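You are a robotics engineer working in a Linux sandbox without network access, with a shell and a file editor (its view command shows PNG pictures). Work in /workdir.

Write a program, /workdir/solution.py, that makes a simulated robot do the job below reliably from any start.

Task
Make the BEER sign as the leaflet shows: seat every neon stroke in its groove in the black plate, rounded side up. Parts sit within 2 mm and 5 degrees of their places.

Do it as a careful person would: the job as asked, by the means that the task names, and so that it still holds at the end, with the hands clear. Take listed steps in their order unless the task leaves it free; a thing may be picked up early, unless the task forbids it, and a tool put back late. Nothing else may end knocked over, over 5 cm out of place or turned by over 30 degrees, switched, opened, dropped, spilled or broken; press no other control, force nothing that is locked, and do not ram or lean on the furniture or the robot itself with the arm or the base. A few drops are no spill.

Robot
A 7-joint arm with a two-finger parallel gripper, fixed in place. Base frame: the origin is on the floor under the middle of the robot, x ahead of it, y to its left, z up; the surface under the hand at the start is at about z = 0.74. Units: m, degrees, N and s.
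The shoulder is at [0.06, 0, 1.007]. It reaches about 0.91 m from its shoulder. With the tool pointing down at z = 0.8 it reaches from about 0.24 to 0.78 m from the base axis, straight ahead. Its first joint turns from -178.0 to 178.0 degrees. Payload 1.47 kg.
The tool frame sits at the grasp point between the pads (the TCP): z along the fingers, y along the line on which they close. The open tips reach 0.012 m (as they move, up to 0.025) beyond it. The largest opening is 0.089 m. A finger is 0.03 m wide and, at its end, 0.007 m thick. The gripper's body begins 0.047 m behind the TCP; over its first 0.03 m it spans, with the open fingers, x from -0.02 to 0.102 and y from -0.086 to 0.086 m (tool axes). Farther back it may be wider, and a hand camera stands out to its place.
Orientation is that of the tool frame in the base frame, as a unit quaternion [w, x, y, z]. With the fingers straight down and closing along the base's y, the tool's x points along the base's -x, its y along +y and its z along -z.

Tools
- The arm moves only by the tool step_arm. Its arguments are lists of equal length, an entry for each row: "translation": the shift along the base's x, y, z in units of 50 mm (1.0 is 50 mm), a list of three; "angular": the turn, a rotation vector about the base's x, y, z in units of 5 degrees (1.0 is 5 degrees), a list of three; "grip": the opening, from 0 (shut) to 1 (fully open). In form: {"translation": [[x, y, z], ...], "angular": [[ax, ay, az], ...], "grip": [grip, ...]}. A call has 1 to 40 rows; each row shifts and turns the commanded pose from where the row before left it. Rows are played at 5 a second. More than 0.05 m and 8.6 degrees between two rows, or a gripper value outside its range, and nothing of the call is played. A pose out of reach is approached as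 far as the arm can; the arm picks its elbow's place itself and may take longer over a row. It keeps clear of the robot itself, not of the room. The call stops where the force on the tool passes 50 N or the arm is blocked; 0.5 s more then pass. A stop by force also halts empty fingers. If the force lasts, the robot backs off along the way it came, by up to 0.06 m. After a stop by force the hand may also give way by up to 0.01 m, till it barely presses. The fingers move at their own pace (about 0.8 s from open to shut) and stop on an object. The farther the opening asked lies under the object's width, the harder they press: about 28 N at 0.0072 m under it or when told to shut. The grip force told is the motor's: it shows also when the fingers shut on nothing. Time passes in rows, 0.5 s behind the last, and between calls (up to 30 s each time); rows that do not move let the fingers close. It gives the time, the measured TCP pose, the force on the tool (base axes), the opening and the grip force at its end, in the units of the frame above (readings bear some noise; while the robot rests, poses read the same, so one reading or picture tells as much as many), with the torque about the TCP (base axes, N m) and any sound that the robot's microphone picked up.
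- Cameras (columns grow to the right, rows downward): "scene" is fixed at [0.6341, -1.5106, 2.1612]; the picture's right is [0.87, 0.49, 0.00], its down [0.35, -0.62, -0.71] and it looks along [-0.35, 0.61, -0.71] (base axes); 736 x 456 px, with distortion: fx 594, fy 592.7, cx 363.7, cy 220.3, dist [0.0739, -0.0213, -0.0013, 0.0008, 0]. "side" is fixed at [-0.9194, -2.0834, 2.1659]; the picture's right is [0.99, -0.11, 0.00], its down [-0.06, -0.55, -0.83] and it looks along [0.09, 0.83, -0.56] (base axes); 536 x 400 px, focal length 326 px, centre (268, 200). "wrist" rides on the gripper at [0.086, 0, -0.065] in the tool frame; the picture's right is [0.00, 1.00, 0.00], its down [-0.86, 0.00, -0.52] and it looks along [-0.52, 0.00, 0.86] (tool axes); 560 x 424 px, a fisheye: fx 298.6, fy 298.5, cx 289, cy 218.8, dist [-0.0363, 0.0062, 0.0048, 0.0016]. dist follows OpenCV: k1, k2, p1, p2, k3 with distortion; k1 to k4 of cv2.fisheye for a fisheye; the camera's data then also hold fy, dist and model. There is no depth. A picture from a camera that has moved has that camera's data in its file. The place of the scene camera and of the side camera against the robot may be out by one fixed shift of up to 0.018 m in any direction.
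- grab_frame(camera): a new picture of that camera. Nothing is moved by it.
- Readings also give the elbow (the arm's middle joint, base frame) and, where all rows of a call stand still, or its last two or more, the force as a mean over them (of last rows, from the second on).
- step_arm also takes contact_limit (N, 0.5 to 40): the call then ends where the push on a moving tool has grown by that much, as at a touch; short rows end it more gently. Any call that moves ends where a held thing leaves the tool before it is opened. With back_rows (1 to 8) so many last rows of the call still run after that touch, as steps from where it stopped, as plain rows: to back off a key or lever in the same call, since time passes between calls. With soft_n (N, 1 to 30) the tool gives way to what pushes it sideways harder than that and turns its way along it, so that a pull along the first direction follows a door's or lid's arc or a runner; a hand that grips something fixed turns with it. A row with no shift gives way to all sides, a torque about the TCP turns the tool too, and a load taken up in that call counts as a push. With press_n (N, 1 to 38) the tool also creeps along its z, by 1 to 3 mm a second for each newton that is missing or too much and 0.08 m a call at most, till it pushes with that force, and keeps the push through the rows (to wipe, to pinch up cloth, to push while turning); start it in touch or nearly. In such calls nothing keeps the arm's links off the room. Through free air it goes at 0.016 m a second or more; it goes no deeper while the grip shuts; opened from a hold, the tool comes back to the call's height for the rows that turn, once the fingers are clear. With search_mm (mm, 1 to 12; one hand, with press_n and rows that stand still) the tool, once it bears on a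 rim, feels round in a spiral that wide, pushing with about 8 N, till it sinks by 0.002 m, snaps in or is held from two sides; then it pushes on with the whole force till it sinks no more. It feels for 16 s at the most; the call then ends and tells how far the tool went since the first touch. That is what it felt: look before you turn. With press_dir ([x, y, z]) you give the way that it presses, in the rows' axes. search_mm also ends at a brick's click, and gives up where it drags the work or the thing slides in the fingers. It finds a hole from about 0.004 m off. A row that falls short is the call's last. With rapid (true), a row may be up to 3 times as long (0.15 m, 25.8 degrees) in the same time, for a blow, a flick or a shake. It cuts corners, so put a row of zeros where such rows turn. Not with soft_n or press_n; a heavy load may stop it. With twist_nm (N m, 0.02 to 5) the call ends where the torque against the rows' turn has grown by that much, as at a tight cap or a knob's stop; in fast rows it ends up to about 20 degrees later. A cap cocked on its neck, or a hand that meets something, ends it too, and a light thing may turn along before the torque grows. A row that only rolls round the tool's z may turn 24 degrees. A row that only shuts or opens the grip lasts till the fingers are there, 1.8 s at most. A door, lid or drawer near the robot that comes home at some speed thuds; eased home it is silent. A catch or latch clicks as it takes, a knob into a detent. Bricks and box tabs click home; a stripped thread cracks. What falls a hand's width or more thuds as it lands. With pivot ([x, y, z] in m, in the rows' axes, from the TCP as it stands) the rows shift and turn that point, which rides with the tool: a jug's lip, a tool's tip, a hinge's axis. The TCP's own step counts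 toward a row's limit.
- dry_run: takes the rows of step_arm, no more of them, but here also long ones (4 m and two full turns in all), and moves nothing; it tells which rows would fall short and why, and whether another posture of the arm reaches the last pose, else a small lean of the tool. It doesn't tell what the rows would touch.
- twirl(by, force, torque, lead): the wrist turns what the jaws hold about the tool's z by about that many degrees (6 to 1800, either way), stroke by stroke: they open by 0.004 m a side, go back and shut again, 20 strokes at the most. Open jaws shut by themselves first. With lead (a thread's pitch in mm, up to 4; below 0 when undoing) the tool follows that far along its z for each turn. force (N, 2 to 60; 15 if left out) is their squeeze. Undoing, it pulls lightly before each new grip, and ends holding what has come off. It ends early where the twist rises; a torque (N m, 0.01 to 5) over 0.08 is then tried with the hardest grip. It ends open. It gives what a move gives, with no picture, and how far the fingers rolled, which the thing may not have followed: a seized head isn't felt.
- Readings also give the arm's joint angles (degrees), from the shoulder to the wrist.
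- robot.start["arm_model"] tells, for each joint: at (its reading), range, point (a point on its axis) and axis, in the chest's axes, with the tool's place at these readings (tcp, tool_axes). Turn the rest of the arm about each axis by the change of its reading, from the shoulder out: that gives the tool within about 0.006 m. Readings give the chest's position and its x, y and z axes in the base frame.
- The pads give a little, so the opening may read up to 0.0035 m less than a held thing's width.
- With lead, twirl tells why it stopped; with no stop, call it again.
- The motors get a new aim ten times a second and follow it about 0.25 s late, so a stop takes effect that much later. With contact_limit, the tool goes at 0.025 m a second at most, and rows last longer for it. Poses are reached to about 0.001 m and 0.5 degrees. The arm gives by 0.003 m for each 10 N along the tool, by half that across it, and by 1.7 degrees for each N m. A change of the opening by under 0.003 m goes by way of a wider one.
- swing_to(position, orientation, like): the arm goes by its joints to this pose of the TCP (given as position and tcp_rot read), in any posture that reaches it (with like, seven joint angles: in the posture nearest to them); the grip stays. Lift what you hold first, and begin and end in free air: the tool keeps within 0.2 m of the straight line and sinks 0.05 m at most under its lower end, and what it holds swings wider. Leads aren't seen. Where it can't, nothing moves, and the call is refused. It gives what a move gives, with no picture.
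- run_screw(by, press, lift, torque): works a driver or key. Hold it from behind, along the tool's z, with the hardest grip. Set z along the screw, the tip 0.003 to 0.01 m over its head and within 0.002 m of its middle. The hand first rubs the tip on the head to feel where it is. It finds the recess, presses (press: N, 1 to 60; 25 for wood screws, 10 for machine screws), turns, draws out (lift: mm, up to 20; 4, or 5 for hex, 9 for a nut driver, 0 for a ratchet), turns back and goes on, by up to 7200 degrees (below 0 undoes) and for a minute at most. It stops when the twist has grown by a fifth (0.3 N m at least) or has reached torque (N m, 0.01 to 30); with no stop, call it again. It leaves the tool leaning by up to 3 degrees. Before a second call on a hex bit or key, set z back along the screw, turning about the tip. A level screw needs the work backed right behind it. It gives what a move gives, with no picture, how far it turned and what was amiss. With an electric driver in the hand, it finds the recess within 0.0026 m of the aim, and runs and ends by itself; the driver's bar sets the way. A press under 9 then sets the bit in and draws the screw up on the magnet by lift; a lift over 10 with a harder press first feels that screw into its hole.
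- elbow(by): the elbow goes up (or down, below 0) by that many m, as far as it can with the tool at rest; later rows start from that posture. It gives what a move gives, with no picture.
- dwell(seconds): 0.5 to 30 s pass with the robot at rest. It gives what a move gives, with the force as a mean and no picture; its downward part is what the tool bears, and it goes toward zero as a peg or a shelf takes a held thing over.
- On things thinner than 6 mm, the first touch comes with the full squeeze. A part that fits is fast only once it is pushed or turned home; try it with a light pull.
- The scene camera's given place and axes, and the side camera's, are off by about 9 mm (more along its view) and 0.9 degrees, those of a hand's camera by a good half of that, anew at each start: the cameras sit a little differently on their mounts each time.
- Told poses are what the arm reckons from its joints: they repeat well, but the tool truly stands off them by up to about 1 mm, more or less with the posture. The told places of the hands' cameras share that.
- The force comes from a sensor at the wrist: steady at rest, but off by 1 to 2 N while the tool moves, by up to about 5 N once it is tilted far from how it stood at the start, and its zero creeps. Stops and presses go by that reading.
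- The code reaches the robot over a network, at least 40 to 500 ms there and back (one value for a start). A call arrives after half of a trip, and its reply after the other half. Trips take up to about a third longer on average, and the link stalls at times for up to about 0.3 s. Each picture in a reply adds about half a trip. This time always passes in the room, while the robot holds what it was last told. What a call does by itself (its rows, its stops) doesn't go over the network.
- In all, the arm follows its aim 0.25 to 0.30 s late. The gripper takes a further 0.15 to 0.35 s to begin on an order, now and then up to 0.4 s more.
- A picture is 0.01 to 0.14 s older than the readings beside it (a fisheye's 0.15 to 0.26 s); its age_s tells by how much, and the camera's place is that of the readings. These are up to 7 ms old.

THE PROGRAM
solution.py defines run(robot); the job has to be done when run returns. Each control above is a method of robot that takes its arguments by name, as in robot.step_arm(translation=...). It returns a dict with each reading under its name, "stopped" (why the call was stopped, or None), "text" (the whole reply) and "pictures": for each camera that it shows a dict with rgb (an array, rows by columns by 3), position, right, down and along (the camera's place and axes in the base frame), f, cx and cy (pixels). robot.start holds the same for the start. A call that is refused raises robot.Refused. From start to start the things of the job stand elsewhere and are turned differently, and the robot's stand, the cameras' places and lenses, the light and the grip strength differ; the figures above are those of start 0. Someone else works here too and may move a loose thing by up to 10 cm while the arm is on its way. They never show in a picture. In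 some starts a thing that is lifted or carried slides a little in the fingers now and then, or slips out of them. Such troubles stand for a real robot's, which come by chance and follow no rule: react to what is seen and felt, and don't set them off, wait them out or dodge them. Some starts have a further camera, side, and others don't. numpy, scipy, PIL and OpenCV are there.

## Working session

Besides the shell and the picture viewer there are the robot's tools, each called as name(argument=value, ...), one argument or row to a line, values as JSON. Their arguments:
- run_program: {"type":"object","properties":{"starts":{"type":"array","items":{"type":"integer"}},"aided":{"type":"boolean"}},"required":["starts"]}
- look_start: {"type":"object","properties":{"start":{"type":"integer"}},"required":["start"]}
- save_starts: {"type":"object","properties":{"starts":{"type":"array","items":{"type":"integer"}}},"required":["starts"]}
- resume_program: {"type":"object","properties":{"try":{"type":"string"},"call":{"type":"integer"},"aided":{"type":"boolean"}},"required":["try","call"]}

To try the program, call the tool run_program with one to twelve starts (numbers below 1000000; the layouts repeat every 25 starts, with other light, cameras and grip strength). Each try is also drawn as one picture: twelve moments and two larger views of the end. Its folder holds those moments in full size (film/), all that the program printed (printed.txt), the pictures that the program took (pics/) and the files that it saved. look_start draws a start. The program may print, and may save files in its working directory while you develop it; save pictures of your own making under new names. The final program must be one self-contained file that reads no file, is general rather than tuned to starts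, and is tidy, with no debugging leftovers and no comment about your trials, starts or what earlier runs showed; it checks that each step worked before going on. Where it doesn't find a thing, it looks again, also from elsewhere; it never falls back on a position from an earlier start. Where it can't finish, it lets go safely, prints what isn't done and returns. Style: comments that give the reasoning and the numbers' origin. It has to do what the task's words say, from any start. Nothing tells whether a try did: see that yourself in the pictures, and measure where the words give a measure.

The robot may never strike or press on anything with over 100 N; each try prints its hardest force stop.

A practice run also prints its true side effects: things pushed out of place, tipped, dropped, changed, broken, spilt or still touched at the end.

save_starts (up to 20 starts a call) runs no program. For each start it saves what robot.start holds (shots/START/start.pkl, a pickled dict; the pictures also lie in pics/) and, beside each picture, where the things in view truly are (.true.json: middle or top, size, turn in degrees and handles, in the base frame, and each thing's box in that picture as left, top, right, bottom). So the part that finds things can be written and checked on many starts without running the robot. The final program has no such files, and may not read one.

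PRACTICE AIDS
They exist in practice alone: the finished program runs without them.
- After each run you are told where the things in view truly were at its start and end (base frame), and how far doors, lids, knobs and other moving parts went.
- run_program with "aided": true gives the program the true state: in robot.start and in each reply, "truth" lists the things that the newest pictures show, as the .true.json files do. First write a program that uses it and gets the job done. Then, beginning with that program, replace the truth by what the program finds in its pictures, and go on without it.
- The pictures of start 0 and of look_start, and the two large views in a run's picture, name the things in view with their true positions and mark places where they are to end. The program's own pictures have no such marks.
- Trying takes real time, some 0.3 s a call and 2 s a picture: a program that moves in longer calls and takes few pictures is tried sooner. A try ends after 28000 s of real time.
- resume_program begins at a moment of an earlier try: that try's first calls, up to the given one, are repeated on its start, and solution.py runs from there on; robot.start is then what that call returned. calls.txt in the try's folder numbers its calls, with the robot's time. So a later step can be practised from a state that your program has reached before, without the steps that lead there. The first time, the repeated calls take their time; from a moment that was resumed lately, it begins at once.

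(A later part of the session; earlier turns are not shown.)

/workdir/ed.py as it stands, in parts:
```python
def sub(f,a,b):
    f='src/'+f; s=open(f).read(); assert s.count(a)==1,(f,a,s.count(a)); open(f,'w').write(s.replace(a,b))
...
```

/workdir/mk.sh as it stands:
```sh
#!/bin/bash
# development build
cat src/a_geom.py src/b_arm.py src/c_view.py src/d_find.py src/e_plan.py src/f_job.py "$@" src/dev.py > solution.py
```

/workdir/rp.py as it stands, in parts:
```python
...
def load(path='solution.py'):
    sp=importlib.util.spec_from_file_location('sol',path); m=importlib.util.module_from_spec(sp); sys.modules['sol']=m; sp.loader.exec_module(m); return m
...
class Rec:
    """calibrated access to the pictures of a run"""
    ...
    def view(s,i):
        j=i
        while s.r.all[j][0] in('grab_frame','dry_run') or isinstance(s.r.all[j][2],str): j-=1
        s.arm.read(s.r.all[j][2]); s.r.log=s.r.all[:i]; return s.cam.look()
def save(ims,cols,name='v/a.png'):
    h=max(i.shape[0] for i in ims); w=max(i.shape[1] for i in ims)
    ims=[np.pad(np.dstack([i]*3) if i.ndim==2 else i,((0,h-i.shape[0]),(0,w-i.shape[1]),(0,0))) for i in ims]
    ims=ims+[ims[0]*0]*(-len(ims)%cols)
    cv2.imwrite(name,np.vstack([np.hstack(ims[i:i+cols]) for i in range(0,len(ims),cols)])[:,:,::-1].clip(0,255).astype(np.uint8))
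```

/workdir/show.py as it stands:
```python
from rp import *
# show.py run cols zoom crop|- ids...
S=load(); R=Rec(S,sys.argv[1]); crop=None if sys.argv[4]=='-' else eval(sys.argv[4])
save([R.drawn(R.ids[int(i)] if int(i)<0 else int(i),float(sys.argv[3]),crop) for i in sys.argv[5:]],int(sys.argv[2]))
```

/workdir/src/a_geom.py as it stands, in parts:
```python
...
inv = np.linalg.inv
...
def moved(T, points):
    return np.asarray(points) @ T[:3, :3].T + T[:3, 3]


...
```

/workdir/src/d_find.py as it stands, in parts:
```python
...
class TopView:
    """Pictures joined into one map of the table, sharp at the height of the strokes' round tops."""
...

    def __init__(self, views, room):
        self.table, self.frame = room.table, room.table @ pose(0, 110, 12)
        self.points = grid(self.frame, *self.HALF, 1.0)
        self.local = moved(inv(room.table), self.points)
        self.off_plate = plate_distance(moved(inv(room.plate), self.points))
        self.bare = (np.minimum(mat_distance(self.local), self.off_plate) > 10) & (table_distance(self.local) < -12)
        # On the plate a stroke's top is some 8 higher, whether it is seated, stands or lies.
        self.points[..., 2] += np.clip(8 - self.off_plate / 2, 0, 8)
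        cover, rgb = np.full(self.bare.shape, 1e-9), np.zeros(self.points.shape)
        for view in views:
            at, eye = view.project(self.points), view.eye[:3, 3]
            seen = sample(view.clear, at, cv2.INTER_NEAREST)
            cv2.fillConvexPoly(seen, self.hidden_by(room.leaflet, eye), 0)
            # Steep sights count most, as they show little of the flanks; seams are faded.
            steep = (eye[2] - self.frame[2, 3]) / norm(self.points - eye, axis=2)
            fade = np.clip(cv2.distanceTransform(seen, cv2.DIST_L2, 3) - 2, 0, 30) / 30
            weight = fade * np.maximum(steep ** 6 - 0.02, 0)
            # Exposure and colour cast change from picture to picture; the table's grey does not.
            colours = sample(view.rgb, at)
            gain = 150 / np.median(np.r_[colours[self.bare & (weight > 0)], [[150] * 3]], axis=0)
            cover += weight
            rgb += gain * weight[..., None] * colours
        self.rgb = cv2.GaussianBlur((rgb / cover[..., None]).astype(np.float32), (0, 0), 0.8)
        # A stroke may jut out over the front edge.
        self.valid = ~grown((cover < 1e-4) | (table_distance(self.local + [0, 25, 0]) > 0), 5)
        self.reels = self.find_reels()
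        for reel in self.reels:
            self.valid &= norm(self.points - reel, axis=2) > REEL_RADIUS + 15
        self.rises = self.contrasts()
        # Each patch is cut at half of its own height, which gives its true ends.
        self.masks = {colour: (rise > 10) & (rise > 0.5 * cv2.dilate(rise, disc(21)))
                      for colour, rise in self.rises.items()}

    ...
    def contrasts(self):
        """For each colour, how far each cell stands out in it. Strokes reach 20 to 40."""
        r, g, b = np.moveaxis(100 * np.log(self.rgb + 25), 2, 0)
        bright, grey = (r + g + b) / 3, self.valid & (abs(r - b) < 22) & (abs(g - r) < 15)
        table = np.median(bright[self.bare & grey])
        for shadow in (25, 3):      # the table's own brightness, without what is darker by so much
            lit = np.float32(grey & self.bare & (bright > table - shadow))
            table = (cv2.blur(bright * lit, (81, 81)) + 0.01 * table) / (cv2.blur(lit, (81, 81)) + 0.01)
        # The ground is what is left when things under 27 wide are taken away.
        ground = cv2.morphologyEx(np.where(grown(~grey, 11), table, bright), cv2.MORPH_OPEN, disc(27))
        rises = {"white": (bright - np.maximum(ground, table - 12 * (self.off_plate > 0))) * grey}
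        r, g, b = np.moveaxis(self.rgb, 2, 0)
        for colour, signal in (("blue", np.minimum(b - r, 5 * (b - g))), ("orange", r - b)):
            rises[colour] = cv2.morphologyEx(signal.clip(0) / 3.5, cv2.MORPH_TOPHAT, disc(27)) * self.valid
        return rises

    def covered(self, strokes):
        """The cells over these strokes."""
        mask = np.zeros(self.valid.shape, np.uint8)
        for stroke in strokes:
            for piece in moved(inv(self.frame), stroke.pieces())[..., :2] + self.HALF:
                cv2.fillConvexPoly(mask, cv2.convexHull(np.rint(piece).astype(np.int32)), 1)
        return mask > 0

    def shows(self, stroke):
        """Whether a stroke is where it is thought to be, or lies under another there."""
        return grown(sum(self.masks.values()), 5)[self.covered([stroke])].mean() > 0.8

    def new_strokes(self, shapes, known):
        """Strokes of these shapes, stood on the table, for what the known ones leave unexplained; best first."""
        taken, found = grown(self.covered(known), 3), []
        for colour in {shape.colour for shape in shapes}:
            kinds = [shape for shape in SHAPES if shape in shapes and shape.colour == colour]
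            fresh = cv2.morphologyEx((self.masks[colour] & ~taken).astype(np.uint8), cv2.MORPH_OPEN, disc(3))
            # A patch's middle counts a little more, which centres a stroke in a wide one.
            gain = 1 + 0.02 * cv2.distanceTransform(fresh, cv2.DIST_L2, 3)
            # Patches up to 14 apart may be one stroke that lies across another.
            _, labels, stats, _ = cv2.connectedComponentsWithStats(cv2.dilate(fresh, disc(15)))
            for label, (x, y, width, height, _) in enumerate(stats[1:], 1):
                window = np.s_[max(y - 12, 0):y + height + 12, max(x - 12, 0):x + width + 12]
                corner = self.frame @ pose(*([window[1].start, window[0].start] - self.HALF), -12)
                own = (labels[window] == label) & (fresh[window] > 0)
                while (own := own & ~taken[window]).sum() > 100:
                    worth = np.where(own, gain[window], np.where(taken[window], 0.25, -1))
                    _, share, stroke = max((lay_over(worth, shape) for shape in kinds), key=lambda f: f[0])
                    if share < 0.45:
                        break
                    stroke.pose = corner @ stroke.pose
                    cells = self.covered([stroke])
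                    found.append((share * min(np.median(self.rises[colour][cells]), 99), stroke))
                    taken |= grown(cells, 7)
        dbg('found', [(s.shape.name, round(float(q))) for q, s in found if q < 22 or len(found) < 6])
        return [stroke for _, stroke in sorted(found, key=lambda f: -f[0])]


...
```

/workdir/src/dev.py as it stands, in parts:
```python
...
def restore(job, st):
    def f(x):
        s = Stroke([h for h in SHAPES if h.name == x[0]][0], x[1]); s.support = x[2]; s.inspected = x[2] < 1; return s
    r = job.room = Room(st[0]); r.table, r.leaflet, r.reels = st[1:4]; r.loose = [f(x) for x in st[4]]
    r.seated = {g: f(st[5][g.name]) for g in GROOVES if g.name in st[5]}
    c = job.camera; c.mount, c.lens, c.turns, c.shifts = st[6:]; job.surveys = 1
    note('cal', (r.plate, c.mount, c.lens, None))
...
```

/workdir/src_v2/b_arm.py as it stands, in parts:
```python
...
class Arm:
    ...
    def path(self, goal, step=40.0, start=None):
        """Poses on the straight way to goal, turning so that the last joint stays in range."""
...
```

```bash
cd /workdir; ./lg 019_start11 400 470 | cut -c1-220 | head -40; ls runs/019_start11/top4*.png runs/019_start11/top8*.png; python3 - <<'E'
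import cv2,numpy as np
ims=[cv2.imread(f'runs/019_start11/top{i}.png')[230:640,300:900] for i in (426,1150)]+[cv2.imread('runs/019_start12/'+sorted(__import__('os').listdir('runs/019_start12'))[-1])[230:640,300:900]] if __import__('os').path.exists('runs/019_start11/top426.png') else None
E
ls runs/019_start12
```

```text
[400] grip 42.8 43.0 [0.08 -0.18 0.11 -0.04 -0.31 0.34]
[403] !! DROP bow [-192 86 61]
[405] SETBACK dropped
[409] plate 0.69 [-0.65 0.36 -0.06 -0.01 0 0.02]
[411] leaflet 34.29 [-42.66 194.36 0 -0.1 -0.04 -0.5]
[429] found []
[429] survey 11 missing ['bow']
[429] upper bow of the B cost 1.01 at [267 173 8] lean [11 -19] w 8.0
[431] look [-0.17 0.03 0.96 0.38] 0.8 1.0
[434] grip 8.0 8.0 [0.21 -0.14 -0.23 0.13 0.19 -0.17]
[437] hand [-0.32 -0.11 -0.01 -0.59] 0.91 0.83 plate 0.91
[441] rest -0.33 2.5 [-0.08 -0.17 0.13] 0.8 1.0 plate [0.06 0.34 -0.52 -0.04] 0.95
[445] push [0.5 0.3 0.3] 4.1 [-2 0 4]
[446] wiggle [-0.1 -0.1 -0.1] 1.6 [0 0 -0]
[447] home [0 0 0] -0.0 [-2 -1 6]
[453] press [-0.83]
[456] press [-0.79]
[456] lower bow of the B cost 1.07 at [-395 192 8] lean [21 5] w 8.0
[458] look [-0.75 0.15 1.46 0.22] 0.8 1.0
[461] grip 8.0 8.0 [0.01 -0.36 -0.17 -0.35 0.15 0.02]
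[464] !! DROP bow [-257 89 67]
[466] SETBACK dropped
[470] plate 0.7 [-0.22 -0.18 -0.36 -0.01 0 -0.01]
[470] !! wound up [158.2, 37.1, -128.6, 141.4, 38.7, 53.7, -29.5]
runs/019_start11/top430.png
runs/019_start11/top46.png
runs/019_start11/top493.png
runs/019_start11/top818.png
runs/019_start11/top852.png
runs/019_start11/top893.png
calls.txt
film
film.png
notes.pkl
pics
printed.txt
rec.pkl
solution.py
top2475.png
top44.png
top78.png
```

```bash
cd /workdir; python3 - <<'E'
import cv2,numpy as np
def c(p):
    im=cv2.imread(p)[250:640,330:900].copy(); cv2.putText(im,p[-11:],(5,15),0,.5,(0,255,255)); return im
L=[c(f'runs/019_start11/top{i}.png') for i in (430,852,1150,1216,1335,2163,2596)]+[c('runs/019_start12/top78.png'),c('runs/019_start11/top2668.png')]
cv2.imwrite('v/a.png',np.vstack([np.hstack(L[i:i+3]) for i in (0,3,6)]))
E
for r in "1120 1152" "1186 1218" "1305 1337" "2133 2165" "2566 2598"; do ./lg 019_start11 $r | grep -v "leaflet\|plate 0" | cut -c1-200; done
```

```text
[1120] grip 8.0 8.0 [-0.39 0.8 1.23 -0.14 -0.07 0.03]
[1123] !! DROP bar [141 -48 60]
[1125] SETBACK dropped
[1149] found [('bar', 13)]
[1186] grip 8.0 8.0 [-0.04 -0.85 0.36 -0.07 0 -0.13]
[1189] !! DROP bar [135 1 61]
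[1191] SETBACK dropped
[1215] found [('bar', 16), ('bar', 13)]
[1305] grip 8.0 8.0 [-0.21 0.42 0.18 0.07 -0.21 -0.04]
[1308] !! DROP bar [152 -10 61]
[1310] SETBACK dropped
[1334] found [('bar', 14), ('bar', 17)]
[2133] grip 43.2 43.0 [-0.54 0.3 0.02 0.09 0.24 0.02]
[2136] !! DROP bow [74 41 61]
[2138] SETBACK dropped
[2162] found []
[2162] survey 11 missing ['bow', 'bar']
[2162] SETBACK no stroke for it is in sight
[2566] grip 8.0 8.0 [-0.26 0.16 0.17 0.05 -0.1 -0.23]
[2569] !! DROP bar [124 -42 61]
[2571] SETBACK dropped
[2595] found []
[2595] survey 11 missing ['bow', 'bar']
[2595] SETBACK no stroke for it is in sight
```

View /workdir/v/a.png

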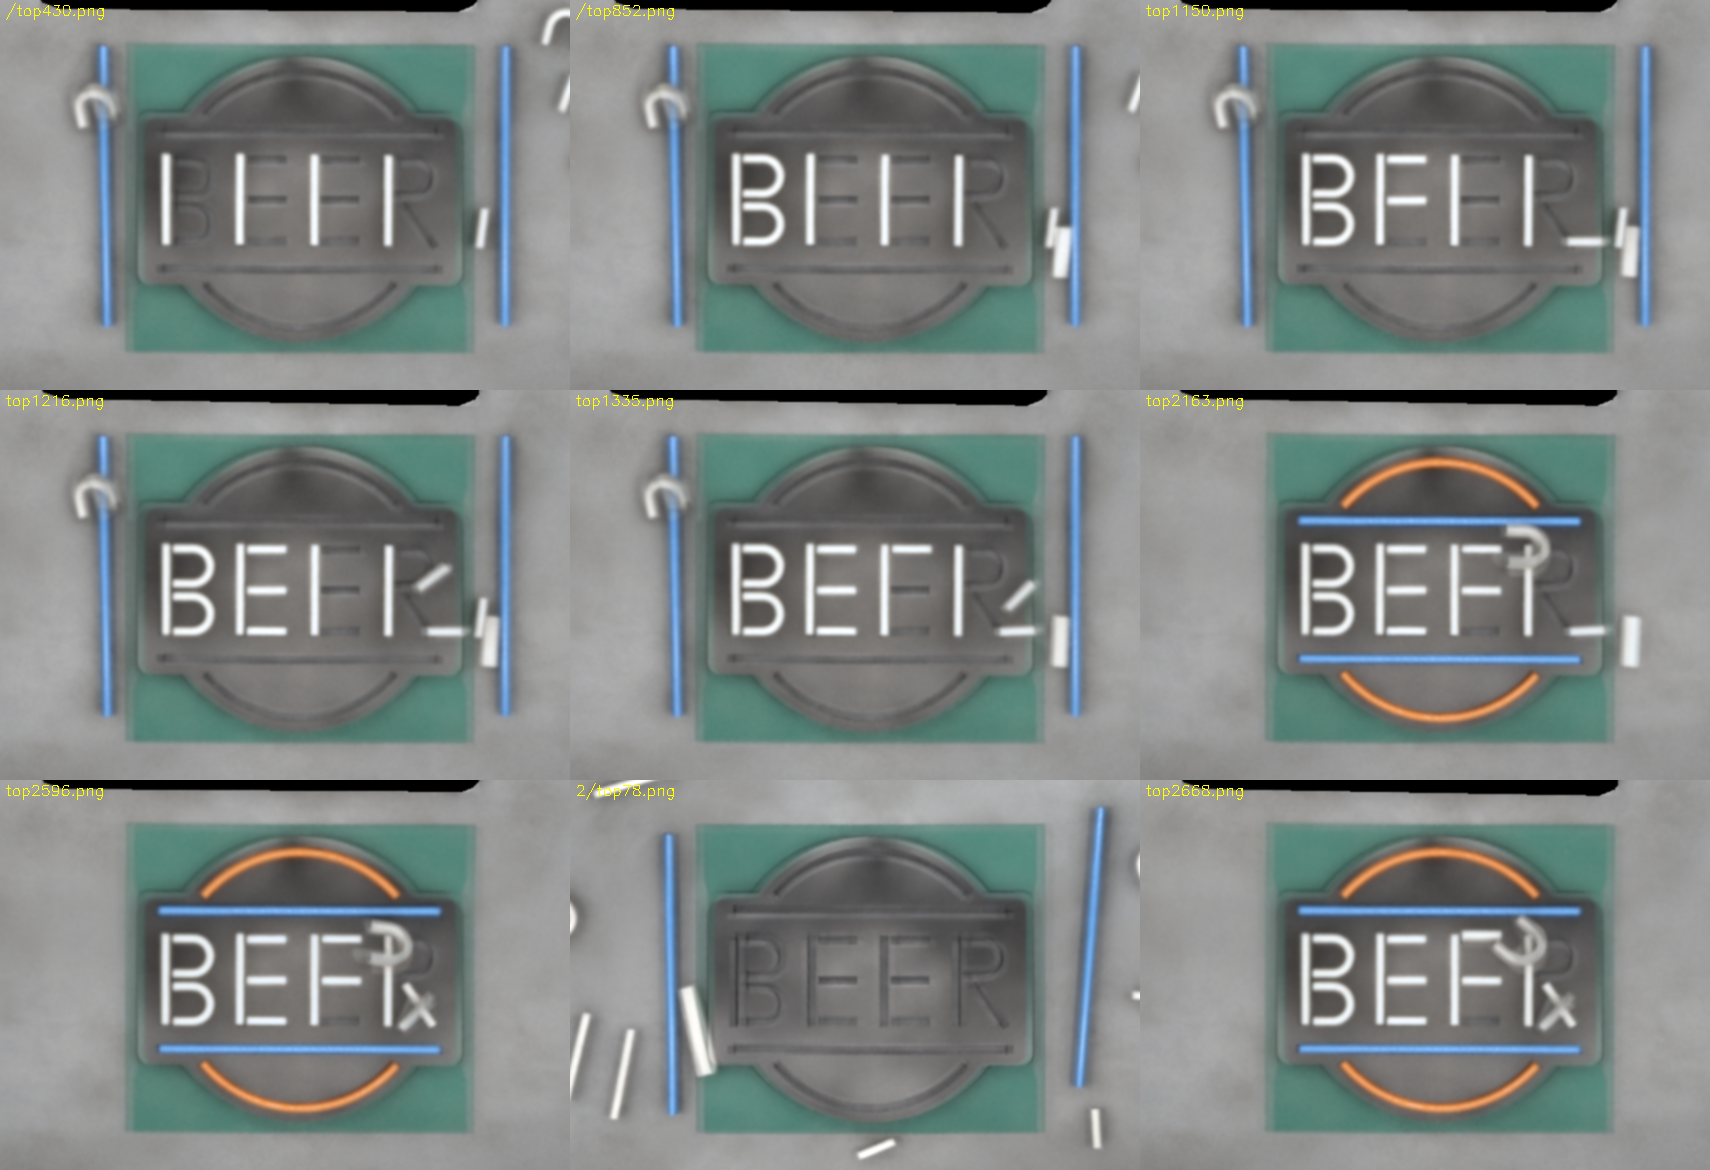

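```bash
cd /workdir; for r in "1149 1186" "1215 1245" "1334 1365" ; do ./lg 019_start11 $r | grep -v "leaflet\|plate 0" | cut -c1-220; echo; done; ./lg 019_start12 75 100 | cut -c1-220; ./lg 019_start11 40 52 | cut -c1-220
```

```text
[1149] found [('bar', 13)]
[1155] inspect bar [(0.31, -90), (0.29, 0), (0.28, 0), (0.24, 90), (0.2, 90), (0.17, -90)]
[1155] survey 11 missing ['bow', 'bar']
[1155] bottom bar of the first E cost 0.53 at [377 83 8] lean [0 -0] w 8.0
[1157] look [0.27 0.36 -0.17 -0.13] 0.95 0.77
[1160] grip 8.0 8.0 [-0.71 -0.56 0.17 0.04 0.01 -0.12]
[1167] rest -0.01 2.8 [0.11 0.44 -0.04] 0.89 0.86 plate [-0.28 0.25 -0.26 -0.05] 0.93
[1174] push [0 0.2 0] 2.1 [-1 1 0]
[1175] home [0.1 -0.2 -0.4] -0.2 [-3 -1 7]
[1181] press [-0.5]
[1181] top bar of the second E cost 0.14 at [299 -60 8] lean [0 -0] w 8.0
[1183] look [-0.63 0.4 1.58 -0.16] 0.98 1.0
[1186] grip 8.0 8.0 [-0.04 -0.85 0.36 -0.07 0 -0.13]

[1215] found [('bar', 16), ('bar', 13)]
[1221] inspect bar [(0.76, 0), (0.74, 0), (0.73, 0), (0.47, 90), (0.46, -90), (0.43, -50)]
[1221] at [547.14 192.34 760.37] axis [0.99 -0.14 -0] 0.94 0.94 ('true', [0.547, 0.192, 0.76], -8.0, 0)
[1227] inspect bar [(0.3, -80), (0.28, 0), (0.26, 0), (0.22, 80), (0.2, -80), (0.14, 80)]
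[1227] survey 11 missing ['bow', 'bar']
[1227] top bar of the second E cost 0.55 at [131 12 20] lean [0 0] w 8.0
[1229] look [0.19 -0.06 0.21 -0.34] 1.0 1.0
[1232] grip 8.0 8.0 [0.32 0.35 0.56 -0.1 0.24 -0]
[1239] rest -0.06 3.0 [-0.2 0.22 -0.02] 0.86 0.81 plate [0.17 -0.11 -0.18 -0.07] 0.8
[1242] push [0 -0.5 -0.4] 3.9 [-2 0 4]
[1243] wiggle [-0.5 0 -0.1] 1.6 [-2 -1 1]
[1244] home [-0.4 -0.1 -0.2] -0.2 [-3 -2 6]

[1334] found [('bar', 14), ('bar', 17)]
[1340] inspect bar [(0.71, 0), (0.67, 0), (0.66, 0), (0.51, -50), (0.41, -50), (0.41, -90)]
[1340] at [546.53 166.96 760.37] axis [1 0 -0] 0.89 0.89 ('true', [0.547, 0.166, 0.76], 180.0, 0)
[1346] inspect bar [(0.29, 0), (0.28, -90), (0.27, 0), (0.23, 90), (0.2, -90), (0.19, -90)]
[1346] survey 11 missing ['bow', 'bar']
[1346] middle bar of the second E cost 0.52 at [149 -6 20] lean [0 0] w 8.0
[1348] look [-0.08 -0.07 0.11 -0.39] 0.98 0.92
[1351] grip 8.0 8.0 [-0.23 0.65 0.16 0.11 0 0.07]
[1358] rest -0.28 3.7 [0 -0.1 0.01] 0.7 0.52 plate [-0.01 -0.26 -0.18 -0.06] 0.95
[1362] push [0 0 0.1] 1.6 [0 0 0]
[1363] home [0 -0.2 -0] -0.0 [-2 0 6]

[77] found [('upright', 47)]
[83] inspect upright [(0.62, -60), (0.61, 60), (0.53, -30), (0.49, 90), (0.48, 90), (0.47, -80)]
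[83] at [179.43 469.47 746.08] lying axis [-0.52 -0.85 0] 0.66 0.68 ('true', [0.18, 0.47, 0.746], -122.0, 97)
[83] survey 11 missing []
[83] upright of the B cost inf at [-175 -51 6]
[85] drag [-12.06 -19.59 0] 0.25
[94] inspect upright [(0.65, 60), (0.64, 60), (0.61, -60), (0.53, 30), (0.49, 70), (0.48, -90)]
[94] at [179.44 469.45 746.08] lying axis [-0.52 -0.85 0] 0.72 0.75 ('true', [0.18, 0.47, 0.746], -122.0, 97)
[94] upright of the B cost inf at [-175 -51 6]
[96] drag [-12.01 -19.62 0] 0.25
[45] found [('leg', 14)]
[45] survey 11 missing []
[45] upright of the B cost 0.1 at [-290 -141 8] lean [0 -0] w 8.0
[47] look [-0.16 -1.97 -4.29 0] 0.02 0.0
[47] SETBACK the stroke is not where it was
[51] plate 0.7 [-0.38 0.08 0.01 0 0 0.04]
```

```bash
cd /workdir; python3 - <<'E'
import pickle
L=pickle.load(open('runs/019_start11/rec.pkl','rb'))
for i in (1151,1153,1155):
    print(i,L[i][0],[ (t['name'],t['centre'],t['yaw'],t['tilt']) for t in L[i][2].get('truth',[]) if 'bar' in t['name'] or 'leg' in t['name']])
for i in (409,413,2142,2575):
    print(i,L[i][0],[ (t['name'],t['centre'],t['yaw'],t['tilt']) for t in L[i][2].get('truth',[]) if t.get('tilt',0)>1 or t['centre'][2]>.757])
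E
python3 show.py 019_start11 3 1 - 1151 1153 1155 409 2142 2575
```

```text
1151 grab_frame [('short white neon bar', [0.518, 0.145, 0.76], -45.0, 0), ('short white neon bar', [0.554, 0.129, 0.748], -143.0, 0), ('short white neon bar', [0.451, 0.328, 0.755], -45.0, 0), ('short white neon bar', [0.422, 0.299, 0.755], 135.0, 0), ('short white neon bar', [0.615, 0.022, 0.748], 53.0, 0), ('short white neon bar', [0.771, 0.069, 0.748], 91.0, 0), ('white neon leg', [0.545, 0.104, 0.744], 41.0, 90)]
1153 grab_frame [('short white neon bar', [0.518, 0.145, 0.76], -45.0, 0), ('short white neon bar', [0.554, 0.129, 0.748], -143.0, 0), ('short white neon bar', [0.451, 0.328, 0.755], -45.0, 0), ('short white neon bar', [0.422, 0.299, 0.755], 135.0, 0), ('short white neon bar', [0.615, 0.022, 0.748], 53.0, 0), ('short white neon bar', [0.771, 0.069, 0.748], 91.0, 0), ('white neon leg', [0.545, 0.104, 0.744], 41.0, 90)]
1155 grab_frame [('short white neon bar', [0.518, 0.145, 0.76], -45.0, 0), ('short white neon bar', [0.554, 0.129, 0.748], -143.0, 0), ('short white neon bar', [0.451, 0.328, 0.755], -45.0, 0), ('short white neon bar', [0.422, 0.299, 0.755], 135.0, 0), ('short white neon bar', [0.615, 0.022, 0.748], 53.0, 0), ('short white neon bar', [0.771, 0.069, 0.748], 91.0, 0), ('white neon leg', [0.545, 0.104, 0.744], 41.0, 90)]
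409 grab_frame [('white neon bow', [0.368, 0.488, 0.759], 58.0, 29)]
413 grab_frame [('white neon bow', [0.368, 0.488, 0.759], 58.0, 29)]
2142 grab_frame [('white neon bow', [0.536, 0.245, 0.766], -47.0, 161), ('short white neon bar', [0.521, 0.143, 0.76], -42.0, 0), ('white neon leg', [0.545, 0.104, 0.744], 42.0, 90)]
2575 grab_frame [('white neon bow', [0.532, 0.238, 0.766], -52.0, 160), ('short white neon bar', [0.503, 0.172, 0.768], 7.0, 32)]
```

View /workdir/v/a.png

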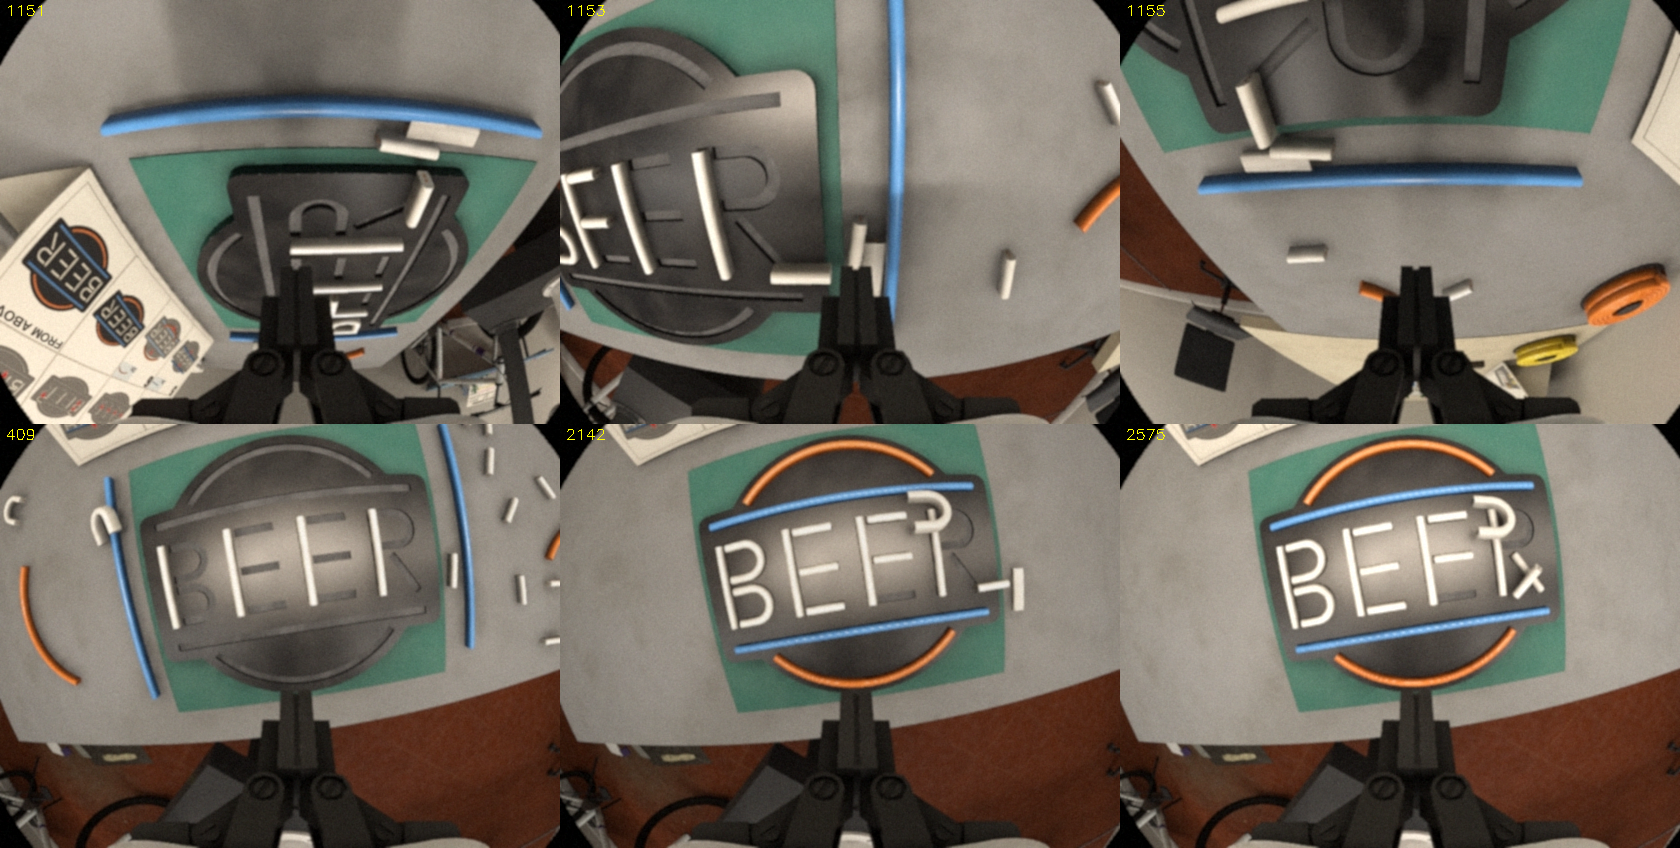

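```bash
cd /workdir; for d in runs/01[0-8]* runs/00[5-9]*; do grep -H -m3 "slipped out" $d/printed.txt | grep -v SETBACK | cut -c1-140; done; ls runs | tr '\n' ' '; cat t19.py | head -40
cat > t20.py <<'E'
from rp import *
S=load()
def state(R,call):
    job=type('J',(),{})(); job.camera=R.cam
    S.restore(job,[n for n in R.notes if n[1]=='state' and n[0]<=call][-1][2]); return job.room
def top(R,call):
    room=state(R,call); ids=[i for i in R.ids if i<=call][-11:]
    views=[R.view(i) for i in ids]
    return room,views,S.TopView(views,room)
if __name__=='__main__':
    R=Rec(S,sys.argv[1]); ims=[]
    for call in map(int,sys.argv[2:]):
        room,views,T=top(R,call)
        room.loose=[s for s in room.loose if T.shows(s)]
        missing=[g.shape for g in S.GROOVES]
        for s in room.strokes: missing.remove(s.shape)
        new=T.new_strokes(missing,room.strokes)
        print(call,[m.name for m in missing],[(s.shape.name,S.moved(S.inv(room.table),s.middle).round()) for s in new])
        im=T.rgb*0.5; im[T.masks['white']]+=(120,120,120); im[T.covered(room.strokes)]*=(0.3,0.3,1); im[T.covered(new)]*=(1,.2,.2)
        ims.append(im[::-1][250:640,330:900])
    save(ims,3)
E
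python3 t20.py 019_start11 429 1149 1215 1334 2162 2595
```

```text
runs/011_start31/printed.txt:lower bow of the B: the stroke slipped out of the fingers; looking again
runs/017_start3/printed.txt:Stopped: the stroke slipped out of the fingers
runs/018_start9/printed.txt:upper orange arc: the stroke slipped out of the fingers; looking again
003_start0 004_start0 005_start0 006_start0 007_start1 007_start12 007_start4 007_start6 007_start7 007_start9 008_start0 008_start4 009_start0 009_start4 009_start6 009_start7 010_start1 010_start2 010_start3 010_start31 011_start3 011_start31 012_start3 013_start3 014_start3 015_start3 016_start3 017_start3 018_start10 018_start31 018_start5 018_start7 018_start8 018_start9 019_start11 019_start12 from rp import *
S=load(); from numpy.linalg import inv, norm
rng=np.random.default_rng(0); false=[]; true=[]
for run in sys.argv[1:]:
    R=Rec(S,run); job=type('J',(),{})(); job.camera=R.cam; P0=R.plate
    for i in [int(l[1:l.index(']')]) for l in open(f'runs/{run}/printed.txt') if (' rest ' in l or ' hand ' in l) and 'plate' in l]:
        S.restore(job,[n for n in R.notes if n[1]=='state' and n[0]<=i][-1][2]); room=job.room; v=R.view(i)
        held=[n[2] for n in R.notes if n[0]==i and n[1]=='fit'][0]; sh=[h for h in S.SHAPES if h.name==held[0]][0]
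        mask=v.without(room.strokes+[S.Stroke(sh,held[1])])
        true.append(S.Fit([v],[mask],P0,S.plate_edges,'white',(1,1,.3,.05,.05,.1),(5,3,2)).support)
        false.append(S.Fit([v],[mask],P0@S.pose(*rng.uniform(6,40)*S.heading(rng.uniform(0,360))),S.plate_edges,'white',(1,1,.3,.05,.05,.1),(5,3,2)).support)
    views=[R.view(i) for i in R.ids[:7]]; R.cam.mount=np.eye(4); R.cam.lens=np.zeros(4)
    p,s=S.calibrate(R.cam,views,S.spot_plate(views[0],752)); print(S.six(p),round(s,2),S.six(R.cam.mount),R.cam.lens)
print(np.percentile(true,[0,5,50]),np.percentile(false,[50,90,95,100]))
[429] found []
429 ['bow'] []
[1149] found [('bar', 13)]
1149 ['bow', 'bar'] [('bar', array([181.,  41.,   8.]))]
[1215] found [('bar', 16), ('bar', 13)]
1215 ['bow', 'bar', 'bar'] [('bar', array([133.,  13.,   8.])), ('bar', array([181.,  46.,   8.]))]
[1334] found [('bar', 15), ('bar', 18)]
1334 ['bow', 'bar', 'bar'] [('bar', array([149.,  -6.,   8.])), ('bar', array([181.,  40.,   8.]))]
[2162] found []
2162 ['bow', 'bar'] []
[2595] found []
2595 ['bow', 'bar'] []
```

View /workdir/v/a.png

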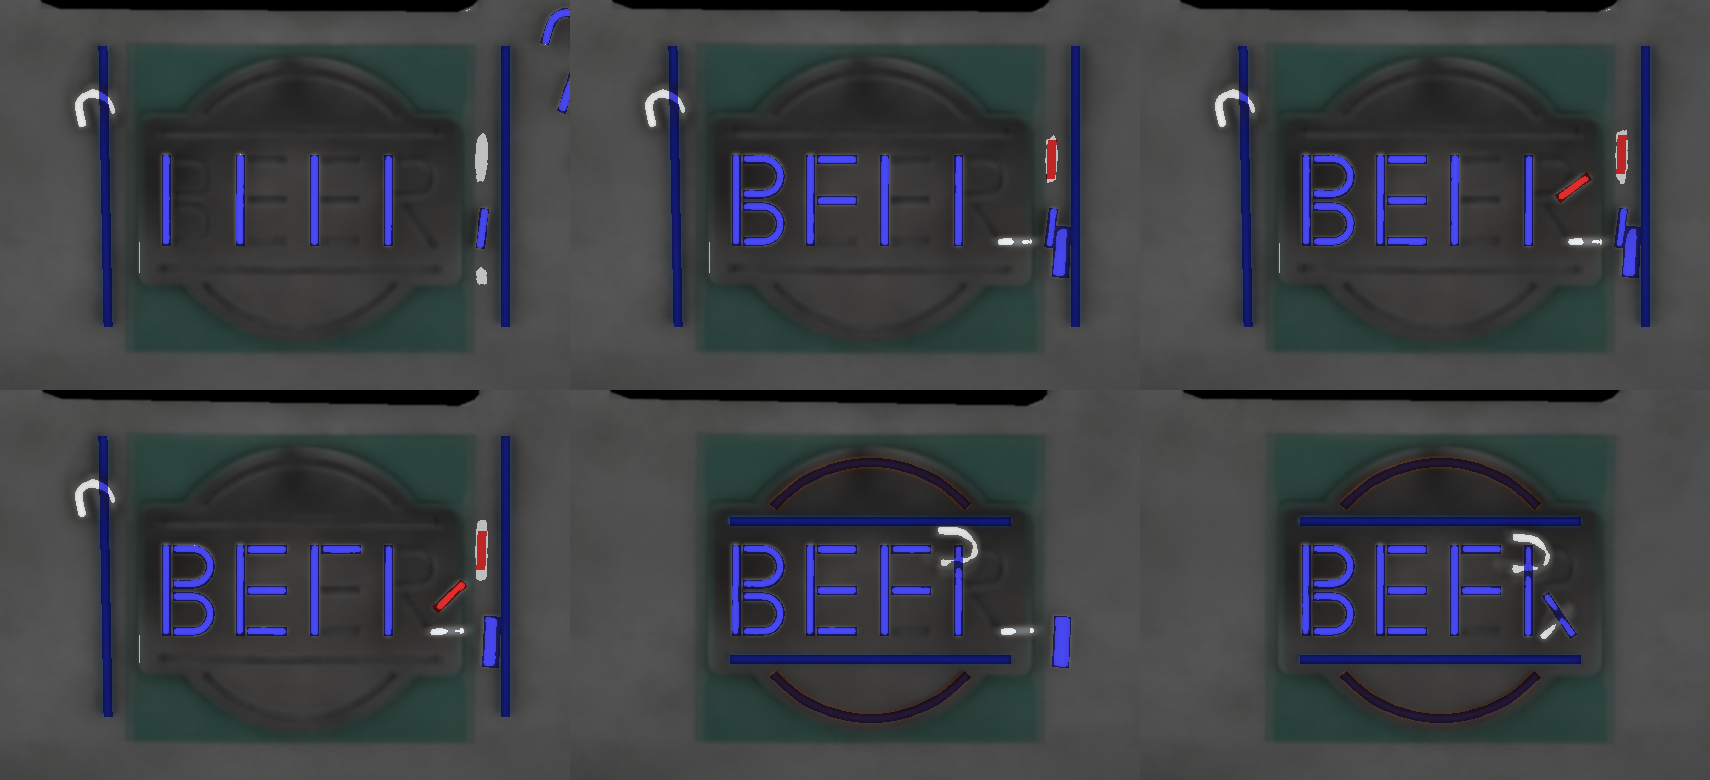

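```bash
cd /workdir; rm -rf src_v3; cp -r src src_v3; cat ed.py; python3 - <<'E'
from ed import *
sub('d_find.py','def __init__(self, views, room):\n        self.table, self.frame','def __init__(self, views, room, sharpness=1):\n        self.table, self.frame')
sub('d_find.py','cover, rgb = np.full(self.bare.shape, 1e-9), np.zeros','cover, rgb = np.full(self.bare.shape, 1e-99), np.zeros')
sub('d_find.py','weight = fade * np.maximum(steep ** 6 - 0.02, 0)','weight = (fade * np.maximum(steep ** 6 - 0.02, 0)) ** sharpness')
sub('d_find.py','(cover < 1e-4)','(cover < 1e-4 ** sharpness)')
sub('d_find.py','table - 12 * (self.off_plate > 0)','table - 8 * (self.off_plate > 0)')
sub('d_find.py','share * min(np.median(self.rises[colour][cells]), 99)','share * np.median(self.rises[colour][cells])')
E
./mk.sh; sed -i 's/S.TopView(views,room)/S.TopView(views,room,int(os.environ.get("SH",1)))/; 1s/^/import os\n/' t20.py; SH=12 python3 t20.py 019_start11 429 1149 1215 1334 2162 2595
```

```text
def sub(f,a,b):
    f='src/'+f; s=open(f).read(); assert s.count(a)==1,(f,a,s.count(a)); open(f,'w').write(s.replace(a,b))
def between(f,a,b,new):
    """replace from the start of a up to (not including) b; b None = to the end"""
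    f='src/'+f; s=open(f).read(); assert s.count(a)==1,(f,a,s.count(a)); i=s.index(a); j=len(s) if b is None else s.index(b,i)
    open(f,'w').write(s[:i]+new+s[j:])
[429] found []
429 ['bow'] []
[1149] found [('bar', 7), ('bar', 14), ('bar', 10), ('bar', 6)]
1149 ['bow', 'bar'] [('bar', array([141., -41.,   8.])), ('bar', array([49.,  9.,  8.])), ('bar', array([-157.,  -60.,    8.])), ('bar', array([38., -9.,  8.]))]
[1215] found [('bar', 11), ('bar', 11), ('bar', 16)]
1215 ['bow', 'bar', 'bar'] [('bar', array([130.,  11.,   8.])), ('bar', array([49.,  9.,  8.])), ('bar', array([141., -41.,   8.]))]
[1334] found [('bar', 8), ('bar', 15), ('bar', 32), ('bar', 12), ('bar', 6)]
1334 ['bow', 'bar', 'bar'] [('bar', array([147.,  -6.,   8.])), ('bar', array([143., -41.,   8.])), ('bar', array([48.,  9.,  8.])), ('bar', array([-156.,  -61.,    8.])), ('bar', array([38., -8.,  8.]))]
[2162] found [('bar', 3), ('bow', 30)]
2162 ['bow', 'bar'] [('bow', array([91., 43.,  8.])), ('bar', array([-10., -76.,   8.]))]
[2595] found [('bar', 3), ('bow', 30)]
2595 ['bow', 'bar'] [('bow', array([93., 36.,  8.])), ('bar', array([-12., -76.,   8.]))]
```

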